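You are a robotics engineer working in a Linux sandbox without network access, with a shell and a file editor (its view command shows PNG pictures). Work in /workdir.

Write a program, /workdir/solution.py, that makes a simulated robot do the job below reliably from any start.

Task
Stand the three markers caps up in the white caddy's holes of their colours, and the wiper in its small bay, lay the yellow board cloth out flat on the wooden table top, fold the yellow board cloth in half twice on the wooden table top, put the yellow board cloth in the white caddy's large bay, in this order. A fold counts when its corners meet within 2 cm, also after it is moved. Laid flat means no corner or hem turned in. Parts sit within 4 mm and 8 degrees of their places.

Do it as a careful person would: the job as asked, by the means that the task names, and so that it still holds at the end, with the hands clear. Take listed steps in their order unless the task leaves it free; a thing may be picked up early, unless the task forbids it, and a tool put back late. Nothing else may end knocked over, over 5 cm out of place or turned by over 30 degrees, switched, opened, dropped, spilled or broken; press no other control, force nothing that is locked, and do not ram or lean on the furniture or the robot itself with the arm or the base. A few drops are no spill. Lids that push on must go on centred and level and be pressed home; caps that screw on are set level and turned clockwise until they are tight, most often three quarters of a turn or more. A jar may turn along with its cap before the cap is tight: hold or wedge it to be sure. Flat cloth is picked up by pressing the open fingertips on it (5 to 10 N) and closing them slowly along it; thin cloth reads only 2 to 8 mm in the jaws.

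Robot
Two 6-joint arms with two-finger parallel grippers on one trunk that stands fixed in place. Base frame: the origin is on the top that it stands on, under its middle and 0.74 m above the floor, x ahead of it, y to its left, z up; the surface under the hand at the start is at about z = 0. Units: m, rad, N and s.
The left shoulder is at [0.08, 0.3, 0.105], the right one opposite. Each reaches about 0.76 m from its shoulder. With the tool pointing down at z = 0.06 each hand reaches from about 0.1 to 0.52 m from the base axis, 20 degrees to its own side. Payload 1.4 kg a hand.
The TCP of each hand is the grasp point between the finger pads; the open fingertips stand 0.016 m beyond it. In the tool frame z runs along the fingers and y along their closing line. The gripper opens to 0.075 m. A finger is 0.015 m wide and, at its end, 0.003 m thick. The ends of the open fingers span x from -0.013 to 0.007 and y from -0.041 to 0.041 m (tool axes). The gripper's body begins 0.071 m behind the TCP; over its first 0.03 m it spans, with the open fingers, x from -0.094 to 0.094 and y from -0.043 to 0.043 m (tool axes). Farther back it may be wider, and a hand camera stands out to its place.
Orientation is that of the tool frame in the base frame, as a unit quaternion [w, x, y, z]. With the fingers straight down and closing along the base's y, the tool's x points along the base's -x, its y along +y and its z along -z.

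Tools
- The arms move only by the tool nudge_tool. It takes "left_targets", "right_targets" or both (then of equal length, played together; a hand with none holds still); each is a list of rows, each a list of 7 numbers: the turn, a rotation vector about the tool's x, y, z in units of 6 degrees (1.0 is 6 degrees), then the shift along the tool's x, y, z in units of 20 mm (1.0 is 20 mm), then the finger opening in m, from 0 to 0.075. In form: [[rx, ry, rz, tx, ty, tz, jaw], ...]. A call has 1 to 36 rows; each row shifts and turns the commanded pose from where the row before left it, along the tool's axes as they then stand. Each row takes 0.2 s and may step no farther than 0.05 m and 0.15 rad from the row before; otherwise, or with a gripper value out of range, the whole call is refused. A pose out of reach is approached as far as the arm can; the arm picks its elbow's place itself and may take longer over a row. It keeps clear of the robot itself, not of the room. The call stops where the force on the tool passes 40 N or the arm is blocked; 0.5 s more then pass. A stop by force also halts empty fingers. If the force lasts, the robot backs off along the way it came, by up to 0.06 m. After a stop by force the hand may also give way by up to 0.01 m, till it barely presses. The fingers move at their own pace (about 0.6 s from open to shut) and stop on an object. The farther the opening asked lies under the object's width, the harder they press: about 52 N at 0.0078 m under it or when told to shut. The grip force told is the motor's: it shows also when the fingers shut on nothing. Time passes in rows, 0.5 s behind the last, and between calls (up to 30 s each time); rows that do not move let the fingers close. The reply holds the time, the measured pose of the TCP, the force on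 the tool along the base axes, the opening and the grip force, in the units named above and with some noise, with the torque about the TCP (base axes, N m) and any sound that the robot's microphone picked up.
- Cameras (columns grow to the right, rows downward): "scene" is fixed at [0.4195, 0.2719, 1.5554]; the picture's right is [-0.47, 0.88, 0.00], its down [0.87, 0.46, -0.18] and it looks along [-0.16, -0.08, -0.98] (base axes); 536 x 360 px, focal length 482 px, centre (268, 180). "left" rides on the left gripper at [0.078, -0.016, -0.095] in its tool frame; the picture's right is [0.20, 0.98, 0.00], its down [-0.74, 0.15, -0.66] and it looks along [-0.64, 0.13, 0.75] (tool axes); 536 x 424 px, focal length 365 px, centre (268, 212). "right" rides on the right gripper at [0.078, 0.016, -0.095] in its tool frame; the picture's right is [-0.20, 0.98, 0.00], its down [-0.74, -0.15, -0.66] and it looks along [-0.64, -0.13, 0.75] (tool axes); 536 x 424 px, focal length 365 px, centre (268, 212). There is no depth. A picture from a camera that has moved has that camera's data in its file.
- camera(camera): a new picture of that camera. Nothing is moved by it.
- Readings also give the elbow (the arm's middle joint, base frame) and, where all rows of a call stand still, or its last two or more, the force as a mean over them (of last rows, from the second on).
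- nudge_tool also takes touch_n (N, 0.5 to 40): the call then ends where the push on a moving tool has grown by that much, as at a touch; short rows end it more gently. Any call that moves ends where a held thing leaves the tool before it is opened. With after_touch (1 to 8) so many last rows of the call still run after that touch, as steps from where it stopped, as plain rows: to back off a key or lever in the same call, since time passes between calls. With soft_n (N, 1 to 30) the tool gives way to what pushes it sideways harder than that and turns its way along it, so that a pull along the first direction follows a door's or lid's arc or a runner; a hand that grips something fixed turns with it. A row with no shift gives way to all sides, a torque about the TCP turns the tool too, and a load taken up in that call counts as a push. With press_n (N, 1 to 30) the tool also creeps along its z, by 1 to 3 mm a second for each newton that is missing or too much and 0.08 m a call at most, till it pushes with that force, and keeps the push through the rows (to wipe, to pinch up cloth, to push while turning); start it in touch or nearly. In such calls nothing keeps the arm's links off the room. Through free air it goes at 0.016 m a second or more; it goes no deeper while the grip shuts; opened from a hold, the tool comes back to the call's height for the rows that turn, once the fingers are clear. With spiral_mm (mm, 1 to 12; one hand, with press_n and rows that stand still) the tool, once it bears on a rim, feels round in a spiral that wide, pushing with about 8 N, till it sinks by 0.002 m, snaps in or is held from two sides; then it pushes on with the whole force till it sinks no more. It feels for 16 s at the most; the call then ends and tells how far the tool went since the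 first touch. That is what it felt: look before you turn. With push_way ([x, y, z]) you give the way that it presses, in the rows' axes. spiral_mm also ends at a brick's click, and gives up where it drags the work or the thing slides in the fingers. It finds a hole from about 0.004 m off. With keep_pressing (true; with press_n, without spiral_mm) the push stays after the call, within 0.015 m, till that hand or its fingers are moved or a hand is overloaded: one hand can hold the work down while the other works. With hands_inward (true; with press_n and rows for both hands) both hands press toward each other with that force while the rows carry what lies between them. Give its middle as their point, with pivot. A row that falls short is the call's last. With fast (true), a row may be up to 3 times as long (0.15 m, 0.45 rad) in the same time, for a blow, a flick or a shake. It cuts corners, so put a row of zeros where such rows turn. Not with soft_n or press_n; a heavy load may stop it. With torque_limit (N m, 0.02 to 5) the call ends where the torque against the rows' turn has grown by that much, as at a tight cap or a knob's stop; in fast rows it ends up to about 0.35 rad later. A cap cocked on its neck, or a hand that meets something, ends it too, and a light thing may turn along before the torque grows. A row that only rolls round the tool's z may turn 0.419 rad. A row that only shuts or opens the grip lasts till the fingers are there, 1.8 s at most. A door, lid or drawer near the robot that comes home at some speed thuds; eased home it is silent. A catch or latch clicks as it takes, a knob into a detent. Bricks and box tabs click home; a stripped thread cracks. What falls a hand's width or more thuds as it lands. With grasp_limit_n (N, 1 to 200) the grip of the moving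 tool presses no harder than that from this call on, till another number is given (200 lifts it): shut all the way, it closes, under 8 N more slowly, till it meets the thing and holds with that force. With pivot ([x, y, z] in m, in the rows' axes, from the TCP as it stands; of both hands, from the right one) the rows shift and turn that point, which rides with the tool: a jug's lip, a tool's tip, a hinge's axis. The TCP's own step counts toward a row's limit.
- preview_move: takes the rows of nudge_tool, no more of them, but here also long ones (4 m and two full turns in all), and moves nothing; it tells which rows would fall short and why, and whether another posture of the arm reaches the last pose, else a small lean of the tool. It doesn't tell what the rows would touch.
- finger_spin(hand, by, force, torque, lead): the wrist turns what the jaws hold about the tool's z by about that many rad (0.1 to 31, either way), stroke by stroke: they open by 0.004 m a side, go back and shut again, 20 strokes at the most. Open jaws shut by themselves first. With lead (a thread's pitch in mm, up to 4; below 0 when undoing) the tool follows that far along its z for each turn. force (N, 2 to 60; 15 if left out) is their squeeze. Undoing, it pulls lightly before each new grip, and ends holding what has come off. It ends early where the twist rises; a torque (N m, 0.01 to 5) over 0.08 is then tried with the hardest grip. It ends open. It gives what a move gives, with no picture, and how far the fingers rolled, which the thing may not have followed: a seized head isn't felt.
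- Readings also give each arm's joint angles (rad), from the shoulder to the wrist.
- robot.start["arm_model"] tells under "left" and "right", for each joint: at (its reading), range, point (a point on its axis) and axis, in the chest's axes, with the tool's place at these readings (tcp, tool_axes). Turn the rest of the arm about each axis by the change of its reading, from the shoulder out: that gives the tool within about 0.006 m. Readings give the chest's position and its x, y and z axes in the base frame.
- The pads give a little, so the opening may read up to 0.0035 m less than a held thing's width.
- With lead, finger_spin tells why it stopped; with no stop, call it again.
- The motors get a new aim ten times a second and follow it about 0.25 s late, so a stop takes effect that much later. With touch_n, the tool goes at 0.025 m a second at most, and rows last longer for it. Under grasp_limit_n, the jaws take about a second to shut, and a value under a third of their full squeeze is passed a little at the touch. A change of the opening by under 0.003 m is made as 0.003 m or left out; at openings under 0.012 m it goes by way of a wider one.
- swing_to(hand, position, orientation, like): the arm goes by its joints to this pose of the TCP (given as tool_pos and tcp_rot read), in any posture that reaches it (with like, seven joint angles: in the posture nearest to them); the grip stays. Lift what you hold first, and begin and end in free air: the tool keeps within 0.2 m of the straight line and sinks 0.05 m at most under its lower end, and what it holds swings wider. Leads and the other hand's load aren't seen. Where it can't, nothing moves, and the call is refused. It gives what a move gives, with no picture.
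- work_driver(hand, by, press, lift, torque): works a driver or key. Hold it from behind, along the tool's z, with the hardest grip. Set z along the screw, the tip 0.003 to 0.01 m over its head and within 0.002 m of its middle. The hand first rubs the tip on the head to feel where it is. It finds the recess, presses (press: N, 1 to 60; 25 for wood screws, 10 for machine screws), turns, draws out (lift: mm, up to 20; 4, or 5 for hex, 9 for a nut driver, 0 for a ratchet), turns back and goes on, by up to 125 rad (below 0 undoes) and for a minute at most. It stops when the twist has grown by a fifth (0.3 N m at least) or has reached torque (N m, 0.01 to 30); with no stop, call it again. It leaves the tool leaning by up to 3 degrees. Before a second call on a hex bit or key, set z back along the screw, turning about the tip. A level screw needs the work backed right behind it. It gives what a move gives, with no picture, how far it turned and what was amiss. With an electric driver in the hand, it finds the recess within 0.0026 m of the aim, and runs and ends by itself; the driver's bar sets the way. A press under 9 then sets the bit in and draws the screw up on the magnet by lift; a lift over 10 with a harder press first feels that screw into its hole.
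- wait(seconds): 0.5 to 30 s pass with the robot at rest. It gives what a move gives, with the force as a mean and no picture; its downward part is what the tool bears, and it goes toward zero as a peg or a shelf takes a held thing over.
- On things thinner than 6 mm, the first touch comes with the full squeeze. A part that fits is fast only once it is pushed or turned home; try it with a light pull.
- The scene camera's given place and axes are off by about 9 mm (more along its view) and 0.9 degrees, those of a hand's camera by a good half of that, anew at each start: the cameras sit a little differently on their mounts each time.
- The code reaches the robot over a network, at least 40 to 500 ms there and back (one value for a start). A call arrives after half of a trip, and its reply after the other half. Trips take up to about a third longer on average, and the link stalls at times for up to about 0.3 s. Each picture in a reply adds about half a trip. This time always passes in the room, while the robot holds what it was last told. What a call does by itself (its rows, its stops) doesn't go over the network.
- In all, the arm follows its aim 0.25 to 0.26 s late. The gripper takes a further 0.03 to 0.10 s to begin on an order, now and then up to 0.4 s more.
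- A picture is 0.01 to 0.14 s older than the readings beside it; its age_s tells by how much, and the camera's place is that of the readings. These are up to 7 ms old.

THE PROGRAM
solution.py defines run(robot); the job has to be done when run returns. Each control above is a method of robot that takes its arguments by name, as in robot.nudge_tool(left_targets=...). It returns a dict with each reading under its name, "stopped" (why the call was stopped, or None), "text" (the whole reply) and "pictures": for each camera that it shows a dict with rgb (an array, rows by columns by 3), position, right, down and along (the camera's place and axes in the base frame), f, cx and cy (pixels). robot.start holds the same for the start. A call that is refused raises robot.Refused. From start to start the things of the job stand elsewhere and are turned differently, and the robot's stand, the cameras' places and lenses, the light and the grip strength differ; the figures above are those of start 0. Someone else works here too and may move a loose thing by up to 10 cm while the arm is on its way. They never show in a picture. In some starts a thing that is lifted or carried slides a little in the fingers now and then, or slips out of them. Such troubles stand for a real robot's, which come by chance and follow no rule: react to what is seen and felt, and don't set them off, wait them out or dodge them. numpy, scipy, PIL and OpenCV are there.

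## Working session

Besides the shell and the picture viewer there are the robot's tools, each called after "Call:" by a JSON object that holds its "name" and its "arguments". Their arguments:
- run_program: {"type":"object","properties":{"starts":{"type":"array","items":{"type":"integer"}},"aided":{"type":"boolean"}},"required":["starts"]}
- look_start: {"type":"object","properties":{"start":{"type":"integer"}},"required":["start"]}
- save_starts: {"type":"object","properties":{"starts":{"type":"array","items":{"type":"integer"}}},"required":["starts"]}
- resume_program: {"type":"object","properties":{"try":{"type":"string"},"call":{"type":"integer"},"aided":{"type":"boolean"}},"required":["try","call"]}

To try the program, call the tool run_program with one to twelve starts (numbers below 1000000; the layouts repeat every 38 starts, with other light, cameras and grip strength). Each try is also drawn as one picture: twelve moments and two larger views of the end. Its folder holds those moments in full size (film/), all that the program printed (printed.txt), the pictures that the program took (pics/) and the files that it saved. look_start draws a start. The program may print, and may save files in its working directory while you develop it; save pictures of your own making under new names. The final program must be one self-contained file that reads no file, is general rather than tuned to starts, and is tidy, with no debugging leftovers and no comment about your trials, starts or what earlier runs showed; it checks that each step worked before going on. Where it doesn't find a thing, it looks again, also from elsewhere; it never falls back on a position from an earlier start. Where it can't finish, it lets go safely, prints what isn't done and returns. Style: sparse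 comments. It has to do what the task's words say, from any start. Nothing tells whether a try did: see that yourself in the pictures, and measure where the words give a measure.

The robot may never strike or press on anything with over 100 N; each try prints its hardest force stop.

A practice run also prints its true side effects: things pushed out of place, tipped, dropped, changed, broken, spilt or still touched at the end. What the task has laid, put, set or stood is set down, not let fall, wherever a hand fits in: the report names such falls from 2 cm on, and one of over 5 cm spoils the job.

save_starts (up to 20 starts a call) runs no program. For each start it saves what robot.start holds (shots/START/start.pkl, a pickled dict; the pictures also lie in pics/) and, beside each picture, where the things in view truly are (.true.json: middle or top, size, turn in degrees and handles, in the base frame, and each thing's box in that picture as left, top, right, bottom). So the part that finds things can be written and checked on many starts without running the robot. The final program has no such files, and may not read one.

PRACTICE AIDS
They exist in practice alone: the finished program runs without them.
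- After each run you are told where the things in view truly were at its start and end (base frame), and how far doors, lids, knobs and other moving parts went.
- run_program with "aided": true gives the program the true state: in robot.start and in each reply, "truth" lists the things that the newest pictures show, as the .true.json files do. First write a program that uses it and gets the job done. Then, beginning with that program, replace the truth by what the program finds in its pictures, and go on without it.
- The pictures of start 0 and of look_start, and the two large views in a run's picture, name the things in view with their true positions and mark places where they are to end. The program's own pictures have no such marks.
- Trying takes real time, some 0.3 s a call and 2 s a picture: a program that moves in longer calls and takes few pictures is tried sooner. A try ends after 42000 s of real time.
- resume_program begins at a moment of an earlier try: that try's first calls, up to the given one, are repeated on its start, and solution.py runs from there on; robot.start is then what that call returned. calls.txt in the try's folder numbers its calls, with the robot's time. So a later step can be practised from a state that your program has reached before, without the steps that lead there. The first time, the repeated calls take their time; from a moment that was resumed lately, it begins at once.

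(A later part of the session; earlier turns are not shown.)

```bash
cd /workdir; cat dev/src/i_hands*; cat dev/src/k_main*
```

```text
FINGER_END = np.array([0.003, 0, TIP])
UPRIGHT = STILL = np.zeros(3)
WRIST_TURN = rad(102)
SHOVEL_DEPTH = 0.024
BACKED = frame([0, 0, -0.03], np.eye(3))


def tips_of(arm):
    return apply(arm.pose, FINGER_END)


def tilt_of(arm):
    """The turn that takes an upright hand to this one the shortest way."""
    fingers = arm.pose[:3, 2]
    return unit(np.cross(-UP, fingers)) * np.arccos(np.clip(-fingers[2], -1, 1))


def yaw_of(arm):
    return bearing(-rot(-tilt_of(arm)) @ arm.pose[:3, 0])


def toward(way, angle):
    """The tilt that swings the fingertips this way."""
    return np.cross(way, UP) * angle


def with_tips_at(point, axes):
    return frame(point - axes @ FINGER_END, axes)


def blade(point, way, jaw):
    """The pose that has the lower fingertip at the point, lying nearly flat and pointing this way."""
    axes = rot(toward(way, rad(68))) @ pointing(UP, bearing(way) + np.pi / 2)[:3, :3]
    return with_tips_at(point + axes[:, 1] * np.sign(axes[2, 1]) * jaw / 2, axes)


def downward(poses):
    """The way down in the axes of hands that are posed alike."""
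    return unit(sum(-pose[2, :3] for pose in poses)).tolist()


def holds_cloth(arm):
    return arm.jaw == 0 and arm.width > 0.00015 and arm.squeeze > 4


def hanging_tip(view, line):
    """Where the lowest point of the hanging cloth is seen, as far off as this upright line, and how wide the cloth looks
    just above it; or None. Cloth seen at a glancing angle is as pale as wood, so only what is above the horizon counts."""
    camera = view.camera
    way, rays = at_height(line - camera.position, 0), camera.rays(np.dstack(np.indices(view.clear.shape)[::-1]))
    points = camera.position + rays * (way @ way / np.maximum(rays @ way, 1e-6))[..., None]
    aside = (points - line) @ np.cross(UP, unit(way))
    zone = (view.clear > 0.5) & (np.abs(aside) < 0.13) & (points[..., 2] > camera.position[2] - 0.004)
    labels, count = ndimage.label(zone & (view.likeness("yellowish") > 0.5))
    cloth = (labels > 0) & (np.bincount(labels[view.likeness("yellow") > 0.5], minlength=count + 1)[labels] >= 30)
    if not cloth.any():
        return None
    points, aside = points[cloth], aside[cloth]
    lowest = points[:, 2].argmin()
    band = (np.abs(points[:, 2] - points[lowest, 2] - 0.018) < 0.002) & (np.abs(aside - aside[lowest]) < 0.04)
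    return points[lowest], np.ptp(aside[band]) if band.any() else 0.0


def edge_on(sights):
    """The yaw along which a flap looks narrowest, from ways that it was seen along and its widths."""
    yaws = rad(np.arange(0, 180, 5))
    shapes = np.abs(np.sin(yaws[:, None] - [bearing(way) for _, way, _ in sights])) + 0.15
    return yaws[np.argmax(shapes @ [width for *_, width in sights] / np.linalg.norm(shapes, axis=1))]


class Grasp:
    """Where to take the cloth: across a point of its outline, closing along the way inward. One fingertip comes down
    on the table, a gap before the outline, the other one so deep on the cloth. With no yaw given it may close askew."""

    def __init__(self, point, inward, depth=0.016, gap=0.009, tilt=rad(2.8), yaw=None, lean=0.0):
        self.point, self.inward, self.yaw, self.lean = point, inward, yaw, lean
        self.depth, self.gap, self.tilt = depth, gap, tilt

    @property
    def jaw(self):
        return self.depth + self.gap

    def poses(self, arm):
        out, is_free = unit(self.point - arm.base), self.yaw is None
        wanted = bearing(out) if is_free else self.yaw
        options = (product((0, 15, -15, 30, -30, 45, -45), (0, 5, -5, 10, -10, 15, 20, 25, -15, -20), (0, 180)) if is_free
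                   else product((0, 10, -10, 20, -20), range(0, 25, 4), [0]))
        for turn, lean, flip in rad(sorted(options, key=lambda option: np.abs(option) @ [1.5, 1.2, 0.1])):
            inward = rot(turn * UP) @ self.inward
            yaw = wanted + wrap(bearing(inward) + np.pi / 2 - wanted, np.pi) + flip
            axes = rot(toward(inward, self.tilt)) @ pointing(UP, yaw, self.lean + lean)[:3, :3]
            yield with_tips_at(self.point - inward * self.gap + axes[:, 1] * np.sign(axes[:, 1] @ inward) * self.jaw / 2, axes)


def first_in_reach(arm, poses, margin):
    """The first of these grasps that the hand can hover over, press down in and lift."""
    for pose in poses:
        joints = arm.solve(pose @ BACKED, margin=margin)
        if joints is not None and all(arm.solve(shifted(pose, z * UP), joints, margin) is not None for z in (-0.003, 0.014)):
            return pose
    raise Setback(f"the {arm.side} hand cannot reach the cloth")


class Hands:
    """Looks at, pinches and carries cloth."""

    def __init__(self, bench):
        self.bench, self.body = bench, bench.body
        self.left, self.right = bench.left, bench.right

    def postures(self, arm, rows):
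        """Joint readings for rows of fingertip position, yaw and tilt, leaning outward by as little more as it takes."""
        route, lean = [arm.joints], 0.0
        for row in rows:
            out, axes = unit(at_height(row, 0) - arm.base), rot(row[4:]) @ pointing(UP, row[3])[:3, :3]
            for lean in np.arange(max(lean - rad(7.5), 0), rad(116), rad(2.5)):
                joints = arm.solve(with_tips_at(row[:3], rot(toward(out, lean)) @ axes), route[-1], 0.06)
                if joints is not None and joints @ ELBOW > 0.42:
                    break
            else:
                raise Setback(f"the {arm.side} hand cannot reach {np.round(row[:3], 2)}")
            route.append(joints)
        return route

    def carry(self, routes, speed=0.15):
        """Moves the fingertips in straight lines through each arm's list of (point, yaw, tilt)."""
        stops = {arm: np.array([np.hstack(stop) for stop in [(tips_of(arm), yaw_of(arm), tilt_of(arm))] + route])
                 for arm, route in routes.items()}
        counts = np.max([np.linalg.norm(np.diff(rows[:, :3], axis=0), axis=1) for rows in stops.values()], 0) // 0.03 + 1
        joints = {}
        for arm, rows in stops.items():
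            out = np.array([bearing(row[:3] - arm.base) for row in rows])
            rows[:, 3] = out + wrap(rows[:, 3] - out)
            rows[1:, 3] = np.clip(rows[:, 3], out - WRIST_TURN, out + WRIST_TURN)[1:]
            joints[arm] = self.postures(arm, np.concatenate([np.linspace(a, b, int(count) + 1)[1:]
                                                             for a, b, count in zip(rows, rows[1:], counts)]))
        holding, done = [arm for arm in routes if holds_cloth(arm)], 0
        for _ in range(3):
            stopped = self.body.follow({arm: route[min(done + 1, len(route) - 1):] for arm, route in joints.items()}, speed)
            if not all(map(holds_cloth, holding)):
                raise Setback("the cloth slipped out")
            if not stopped:
                return
            done = int(np.argmin(sum(np.linalg.norm(np.subtract(route, arm.joints), axis=1) for arm, route in joints.items())))
        raise Setback(stopped)

    def shift(self, arms, step):
        self.carry({arm: [(tips_of(arm) + step, yaw_of(arm), tilt_of(arm))] for arm in arms})

    def let_go(self, arms, jaw=0.04, aside=STILL):
        """Opens the jaws and lifts the hands. Moving aside meanwhile gives a hem room to spring flat."""
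        self.body.grip({arm: 0.013 if aside.any() else jaw for arm in arms})
        for arm in arms:
            arm.jaw = jaw
        if aside.any():
            self.shift(arms, aside)
        self.shift(arms, 0.05 * UP + aside)

    def touch(self, places, z):
        """Lays the shut fingertips on each arm's point. They come in an arc, going the given way, to push over what stands up."""
        for arm in places:
            arm.jaw = 0.004
        for arc in ([(0.03, 0.04)], [(0.024, 0.026), (0.012, 0.012), (0, 0), (0, -0.001)]):
            self.carry({arm: [(at_height(point - way * back, z + height), yaw_of(arm), tilt_of(arm)) for back, height in arc]
                        for arm, (point, way) in places.items()}, 0.1)

    def pat(self, places, z):
        self.touch(places, z - 0.004)
        self.shift(places, 0.035 * UP)

    def stroke(self, routes):
        """Slides the fingertips through each arm's steps, pressing lightly, and lifts them."""
        counts = np.max([np.linalg.norm(route, axis=1) for route in routes.values()], 0) // 0.011 + 1
        paths = {arm: np.cumsum([STILL] * 3 + [step / count for step, count in zip(route, counts) for _ in range(int(count))], 0)
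                 for arm, route in routes.items()}
        self.body.play({arm: [shifted(arm.read_pose, step) for step in path] for arm, path in paths.items()},
                       press_n=2, push_way=downward(arm.pose for arm in routes))
        self.lift(routes)

    def pin(self, arm, point):
        """Holds the cloth down under the open fingertips."""
        arm.jaw = 0.05
        self.body.travel({arm: arm.within_reach(pointing(point + 0.06 * UP, bearing(point - arm.base)), margin=0.1)})
        self.carry({arm: [(at_height(point, 0.003), yaw_of(arm), tilt_of(arm))]}, 0.08)
        self.body.grip({arm: arm.jaw}, 4, press_n=2, push_way=downward([arm.pose]))

    def lift(self, arms):
        self.body.play({arm: [shifted(arm.read_pose, height * UP) for height in (0.015, 0.03, 0.05)] for arm in arms})

    def sight(self, arm, corner, way, out, z):
        """Where a corner that points this way and outward truly is, as far as the hand's camera shows it."""
        outline = Outline([self.look(arm)], z)
        hem, tip = outline.edge(corner - 0.024 * out, -way, 0.045), outline.tip(way + out)
        if hem is not None:
            corner = corner + way * ((hem - corner) @ way)
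        if tip is not None and distance(tip.tip, corner) < 0.025:
            corner = corner + out * ((tip.tip - corner) @ out + 0.002)
        return corner

    def scoop(self, grasps, tries=4):
        """Takes the cloth; a hand that has closed on nothing tries again, a little deeper."""
        missed = grasps
        for _ in range(tries):
            poses = self.hover(missed)
            self.pinch(missed, poses)
            missed = {arm: grasp for arm, grasp in grasps.items() if not holds_cloth(arm)}
            if not missed:
                return
            for grasp in missed.values():
                grasp.depth += 0.002
        raise Setback("the fingers closed on nothing")

    def pluck(self, arm, point):
        """Pinches up the top layer of the cloth at this point."""
        for turn, half in ((90, 0.018), (90, 0.022), (110, 0.022), (70, 0.026)):
            grasp = Grasp(point, heading(bearing(point - arm.base) + rad(turn)), half, half, 0.0)
            pose, arm.jaw = first_in_reach(arm, grasp.poses(arm), 0.04), grasp.jaw
            self.body.travel({arm: pose @ BACKED})
            self.pinch({arm: grasp}, {arm: pose})
            if holds_cloth(arm):
                return
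        raise Setback("the fingers closed on nothing")

    def hover(self, grasps):
        """Brings the open hands over their grasps and looks where the outline is. Returns the poses to press in."""
        for arm, grasp in grasps.items():
            arm.jaw = grasp.jaw
        self.body.travel({arm: first_in_reach(arm, grasp.poses(arm), 0.04) @ BACKED for arm, grasp in grasps.items()})
        poses = {}
        for arm, grasp in grasps.items():
            grasp.point = Outline([self.look(arm)]).edge(grasp.point, grasp.inward)
            if grasp.point is None:
                raise Setback("the cloth has moved")
            axes = arm.pose[:3, :3]
            poses[arm] = first_in_reach(arm, sorted(grasp.poses(arm), key=lambda pose: distance(pose[:3, :3], axes)), 0.0)
        return poses

    def pinch(self, grasps, poses):
        """Presses the open fingertips down, closes them and lifts them a little."""
        body = self.body
        body.glide({arm: [shifted(pose, 0.01 * UP), shifted(pose, -0.003 * UP)] for arm, pose in poses.items()}, 0.07)
        press = dict(press_n=6, push_way=downward(poses.values()))
        body.grip({arm: arm.jaw for arm in poses}, 2, **press)
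        for arm, grasp in grasps.items():
            grasp.point = at_height(tips_of(arm), 0) + grasp.inward * ((grasp.point - tips_of(arm)) @ grasp.inward)
        for rows in (1, 2, 2, 2):
            if not body.grip({arm: 0.0 for arm in poses}, rows, **press):
                break
        # Pressing leaves the aim far under the table top; a call of its own brings it back.
        lift = ((0.012, 0), (0.024, 0.002), (0.034, 0.007))
        body.play({arm: [shifted(arm.read_pose, height * UP + slack * grasp.inward) for height, slack in lift]
                   for arm, grasp in grasps.items()})

    def shovel(self, arm, quad, plies, inset, onward, pinning=None):
        """Takes folded cloth by its left side without dragging a layer: one finger slides in under the near fold, at the
        corner, and swings round along that side. Then a pinning hand leaves, and this one turns upright, going so far
        onward. Returns its grasp."""
        body, across, inward, arm.jaw = self.body, quad.inward[0], quad.inward[3], 0.024 + 0.006 * plies
        body.travel({arm: arm.within_reach(pointing(quad.on_side(3, -0.03) + 0.05 * UP, bearing(inward) + np.pi / 2))})
        outline = Outline([self.look(arm)], 0.002 + 0.001 * plies)
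        side, fold = outline.edge(quad.on_side(3, -0.03), inward), outline.edge(quad.on_side(0, 0.025), across)
        if side is None or fold is None:
            raise Setback("the cloth has moved")
        corner = fold + inward * ((side - fold) @ inward)
        held = side + quad.along[3] * (inset - (side - quad.corners[3]) @ quad.along[3])
        for way in (rot(slant * UP) @ inward for slant in rad([45, 38, 31, 24])):
            start, under = (blade(corner + 0.0075 * np.cross(way, UP) + way * reach, way, arm.jaw) for reach in (-0.013, 0.035))
            if all(arm.solve(pose, margin=0.05) is not None for pose in (start, shifted(start, 0.03 * UP), under)):
                break
        for slant in rad([0, 4, 8, 12, 16]):
            end = blade(held + SHOVEL_DEPTH * inward, rot(slant * UP) @ inward, arm.jaw)
            if arm.solve(end) is not None:
                break
        try:
            body.go(arm, shifted(start, 0.03 * UP))
            body.go(arm, shifted(start, 0.002 * UP), speed=0.05)
            press = dict(press_n=2, push_way=downward([start]))
            body.grip({arm: arm.jaw}, 2, **press)
            body.go(arm, under, end, speed=0.026, **press)
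            body.play({arm: [shifted(arm.read_pose, -0.0012 * k * UP) for k in range(1, 5)]}, [0.75, 0.5, 0.25, 0])
            body.grip({arm: 0.0})
            if not holds_cloth(arm) or arm.width < 0.001 + 0.0004 * plies:
                body.grip({arm: 0.02})
                body.go(arm, shifted(arm.pose, -0.045 * inward), speed=0.08)
                raise Setback("the finger did not get under the cloth")
            return Grasp(held + quad.along[3] * ((tips_of(arm) - held) @ quad.along[3]), inward, (tips_of(arm) - held) @ inward)
        finally:
            if pinning:
                self.lift([pinning])
                self.shift([pinning], 0.09 * inward + 0.03 * UP)
            self.carry({arm: [(at_height(tips_of(arm) + share * onward * inward, z), yaw_of(arm), tilt)
                              for share, z, tilt in ((0.2, 0.035, 0.7 * tilt_of(arm)), (1, 0.042, UPRIGHT))]}, 0.13)

    def catch(self, arm, top):
        """Takes the lowest corner of the cloth that hangs from this point, with the jaws along its faces."""
        tip, out, sights, jammed = top - 0.35 * UP, bearing(top - arm.base), {}, np.inf
        arm.jaw = JAW_OPEN
        for count, turn in enumerate(rad([-25, 10, 45, 10] * 4)):
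            self.body.travel({arm: arm.within_reach(pointing(tip - 0.125 * heading(out + turn) + 0.025 * UP, out + turn, rad(75)))})
            view = self.look(arm)
            eye, seen, miss = view.camera.position, hanging_tip(view, tip), np.inf
            if seen is None or seen[0][2] < eye[2]:
                tip = tip + 0.07 * UP if seen is None else seen[0] - 0.04 * UP
            else:
                sights[turn] = (eye, unit(seen[0] - eye), seen[1])
                tip, miss = crossing([sight[:2] for sight in sights.values()]) if len(sights) > 1 else (seen[0], np.inf)
            tip = np.clip(tip, top - [0.08, 0.08, 0.42], top + [0.08, 0.08, -0.2])
            if len(sights) == 3 and miss < 0.006 + 0.0006 * count:
                jammed, sights = self.close_on(arm, tip, edge_on(sights.values()), jammed), {}
                if holds_cloth(arm):
                    return
        raise Setback("the hanging corner was not caught")

    def close_on(self, arm, tip, best, jammed):
        """Shuts the jaws on the hanging tip, along a yaw near the best one, which it returns. The hand comes from below,
        so that it pushes nothing aside, and lets go unless it holds the tip flat."""
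        options = product(bearing(tip - arm.base) + rad(np.arange(-55, 61, 5)), rad([116, 110, 104, 98, 90]))
        for yaw, lean in sorted(options, key=lambda way: abs(wrap(way[0] - best, np.pi)) - 2 * way[1] + (abs(way[0] - jammed) < 0.6)):
            axes = pointing(UP, yaw, lean)[:3, :3]
            grasp = frame(tip - axes @ [0.003, 0, 0], axes)
            back = shifted(grasp, -0.1 * heading(yaw) - 0.015 * UP)
            postures = (arm.solve(pose, margin=0.06) for pose in (grasp, back))
            if apply(back, HAND_POINTS)[:, 2].min() > 0.065 and all(
                    joints is not None and self.body.gap(self.left.joints, joints) > ARM_GAP for joints in postures):
                self.body.travel({arm: back})
                self.body.go(arm, grasp, speed=0.08)
                self.body.play({arm: [arm.read_pose] * 4}, [0.75, 0.5, 0.25, 0])
                if not holds_cloth(arm) or arm.width > 0.0045:
                    self.body.grip({arm: JAW_OPEN})
                    self.body.go(arm, back)
                return yaw
        raise Setback("the hanging corner is out of reach")

    def look(self, arm=None):
        view = self.bench.look(arm)
        for other in (self.left, self.right):
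            if other is not arm:
                view.hide(other.skeleton(other.joints), 0.055)
        return view

    def viewpoint(self, arm, point):
        """Joint readings that have the point in the upper half of the picture, clear of the fingers."""
        out, near = bearing(point - arm.base), 0.215 - distance(point[:2], arm.base[:2])
        yaw = out - np.sign(arm.base[1]) * rad(75) * (near > 0)
        for lean in rad(np.arange(0, 60, 3)):
            pose = pointing(0.125 * UP, yaw, lean)
            eye = pose @ arm.mount
            ray = eye[:3, :3] @ [0, -0.28, 1]
            pose = shifted(pose, at_height(point - eye[:3, 3] + ray * eye[2, 3] / ray[2], 0) + max(near, 0) * heading(out))
            joints = arm.solve(self.body.over_posts(pose), margin=0.04)
            if joints is not None:
                return joints
        raise Setback(f"the {arm.side} hand cannot look at {np.round(point, 2)}")

    def peer(self, arm, point, inward):
        """A slanting view of the point, from outside and close by, right between the open fingers."""
        ray, out, wanted = unit(FINGER_END - arm.mount[:3, 3]), unit(at_height(point, 0) - arm.base), unit(inward - 1.7 * UP)
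        options = [(rot(toward(out, lean)) @ pointing(UP, bearing(inward) + turn, pitch)[:3, :3], lean)
                   for turn, lean, pitch in rad(list(product(range(-72, 73, 8), range(0, 49, 8), range(-24, 25, 6))))]
        for axes, _ in sorted(options, key=lambda option: distance(option[0] @ ray, wanted) + 0.15 * option[1])[:250]:
            way, lowest = axes @ ray, ((HAND_POINTS - FINGER_END) @ axes[2]).min()
            joints = arm.solve(with_tips_at(point + way * (0.043 - point[2] - lowest) / way[2], axes), margin=0.06)
            if joints is not None:
                arm.jaw = JAW_OPEN
                self.body.travel({arm: joints})
                return self.look(arm)
        raise Setback(f"the {arm.side} hand cannot look at {np.round(point, 2)}")

    def look_at(self, points):
        """A view of each arm's point."""
        postures = {arm: self.viewpoint(arm, point) for arm, point in points.items()}
        if len(points) > 1 and self.body.gap(postures[self.left], postures[self.right]) < ARM_GAP:
            return [view for arm in points for view in self.look_at({arm: points[arm]})]
        for arm in points:
            arm.jaw = JAW_OPEN
        self.body.travel(postures)
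        return [self.look(arm) for arm in points]

    def look_around(self, points, divide=0.08):
        """Views of all the points, each by the arm on its side of the divide."""
        queues = {self.left: [p for p in points if p[1] > divide], self.right: [p for p in points if p[1] <= divide]}
        views = []
        while any(queues.values()):
            views += self.look_at({arm: queue.pop(0) for arm, queue in queues.items() if queue})
        return views

    def measure(self, points, z=0.002, divide=0.08):
        """The cloth's whole outline. The looks begin at these points."""
        views, visited = self.look_around(points, divide), list(points)
        if not views or Outline(views).share < 0.07:
            self.look()
            self.bench.views = self.bench.views[:1]
            visited.append(self.bench.search("cloth", cloth_middle, ["yellow"]))
            views += self.look_around(visited[-1:], divide)
        for _ in range(5):
            outline = Outline(views, z)
            blind = outline.points[outline.ranges > 0.4]
            novelty = np.linalg.norm(blind[:, None] - visited, axis=2).min(1)
            if len(blind) < 12 or novelty.max() < 0.05:
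                break
            visited.append(blind[np.argsort(novelty)[len(blind) * 3 // 4]])
            views += self.look_around(visited[-1:], divide)
        outline = Outline(views, z)
        if outline.share < 0.07:
            raise Setback("the cloth has moved")
        return outline

    def find_tip(self, arm, way, near):
        """The corner of the cloth that reaches farthest this way."""
        views = []
        for _ in range(5):
            views += self.look_at({arm: near})
            outline = Outline(views)
            corner = outline.tip(way)
            if corner is not None and distance(corner.tip, near) < 0.05:
                return corner
            near = outline.points[np.argmax(outline.points @ way)] if outline.found else near - 0.08 * way
        raise Setback("no corner was found")


def run(robot):
    bench = Bench(robot)
    parts, cloth = Parts(bench), Cloth(bench)
    steps = {"standing the markers in their holes": lambda: [parts.stand_marker(colour) for colour in bench.hole_colours[::-1]],
             "putting the wiper in its bay": parts.stow_wiper,
             "spreading, folding and stowing the cloth": cloth.put_away}
    try:
        bench.survey()
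        for name in list(steps):
            steps[name]()
            del steps[name]
    except (Failed, robot.Refused) as error:
        print(f"Stopped: {error}. Not done: {'; '.join(steps)}.")
        with suppress(Failed, robot.Refused):
            (parts.put_back if len(steps) > 1 else cloth.set_down)()
    with suppress(Failed, robot.Refused):
        bench.body.park(bench.left, bench.right)
```

```bash
cd /workdir; ls dev | tr '\n' ' '; ls runs | tail -20 | tr '\n' ' '
```

```text
allpics.sh build.sh cal3.pkl closeups.pkl cn.sh cu.py cu_075.pkl cv.py dbg.py dbgc.py dry.py dry2.py dryrun.sh e1.py e2.py e3.py e4.py e5.py ed.py edge.py exp_air.py exp_all.py exp_c1.py exp_c10.py exp_c11.py exp_c12.py exp_c13.py exp_c2.py exp_c3.py exp_c4.py exp_c5.py exp_c6.py exp_c7.py exp_c8.py exp_c9.py exp_c9_carry.py exp_cal.py exp_d1.py exp_d2.py exp_f1.py exp_grasp.py exp_p.py exp_parts.py exp_r.py exp_r1.py exp_s1.py exp_s2.py exp_s3.py exp_s4.py exp_s5.py exp_s6.py exp_s7.py exp_s8.py exp_s9.py exp_t3.py exp_tmp.py exp_w.py exp_w1.py exp_w2.py exp_w3.py geo1.py geo2.py geo3.py hooks.py k1.py kin.py last.sh lastn.sh lg.sh lib.py mock.py mock2.py mont.py multi.py old ov.py pics.py pl.py pl2.py pl3.py poses.pkl poses2.pkl queue.txt rects.pkl rp.py rp2.py rp3.py rp4.py rp5.py rp6.py rp7.py rp8.py sc.py sheet.py show.py solution_088.py src src_084 src_087 src_088 sum.py t1.py t10.py t11.py t12.py t13.py t14.py t15.py t16.py t17.py t18.py t19.py t2.py t20.py t21.py t22.py t3.py t30.py t31.py t32.py t33.py t34.py t35.py t4.py t40.py t41.py t42.py t43.py t44.py t45.py t46.py t47.py t48.py t49.py t5.py t50.py t51.py t52.py t53.py t54.py t55.py t56.py t57.py t58.py t59.py t6.py t60.py t61.py t62.py t63.py t64.py t65.py t66.py t67.py t68.py t69.py t7.py t70.py t71.py t72.py t73.py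 t74.py t75.py t76.py t77.py t78.py t79.py t8.py t80.py t81.py t82.py t83.py t84.py t85.py t86.py t87.py t88.py t89.py t9.py t90.py t91.py t92.py t93.py t94.py t95.py t96.py t97.py t98.py t99.py tops.py unused.py var_stow.py 087_start134 087_start135 087_start136 087_start137 087_start138 087_start139 087_start140 087_start141 088_start142 088_start143 088_start144 088_start145 088_start146 088_start147 088_start148 088_start149 088_start150 088_start151 088_start152 088_start153 
```

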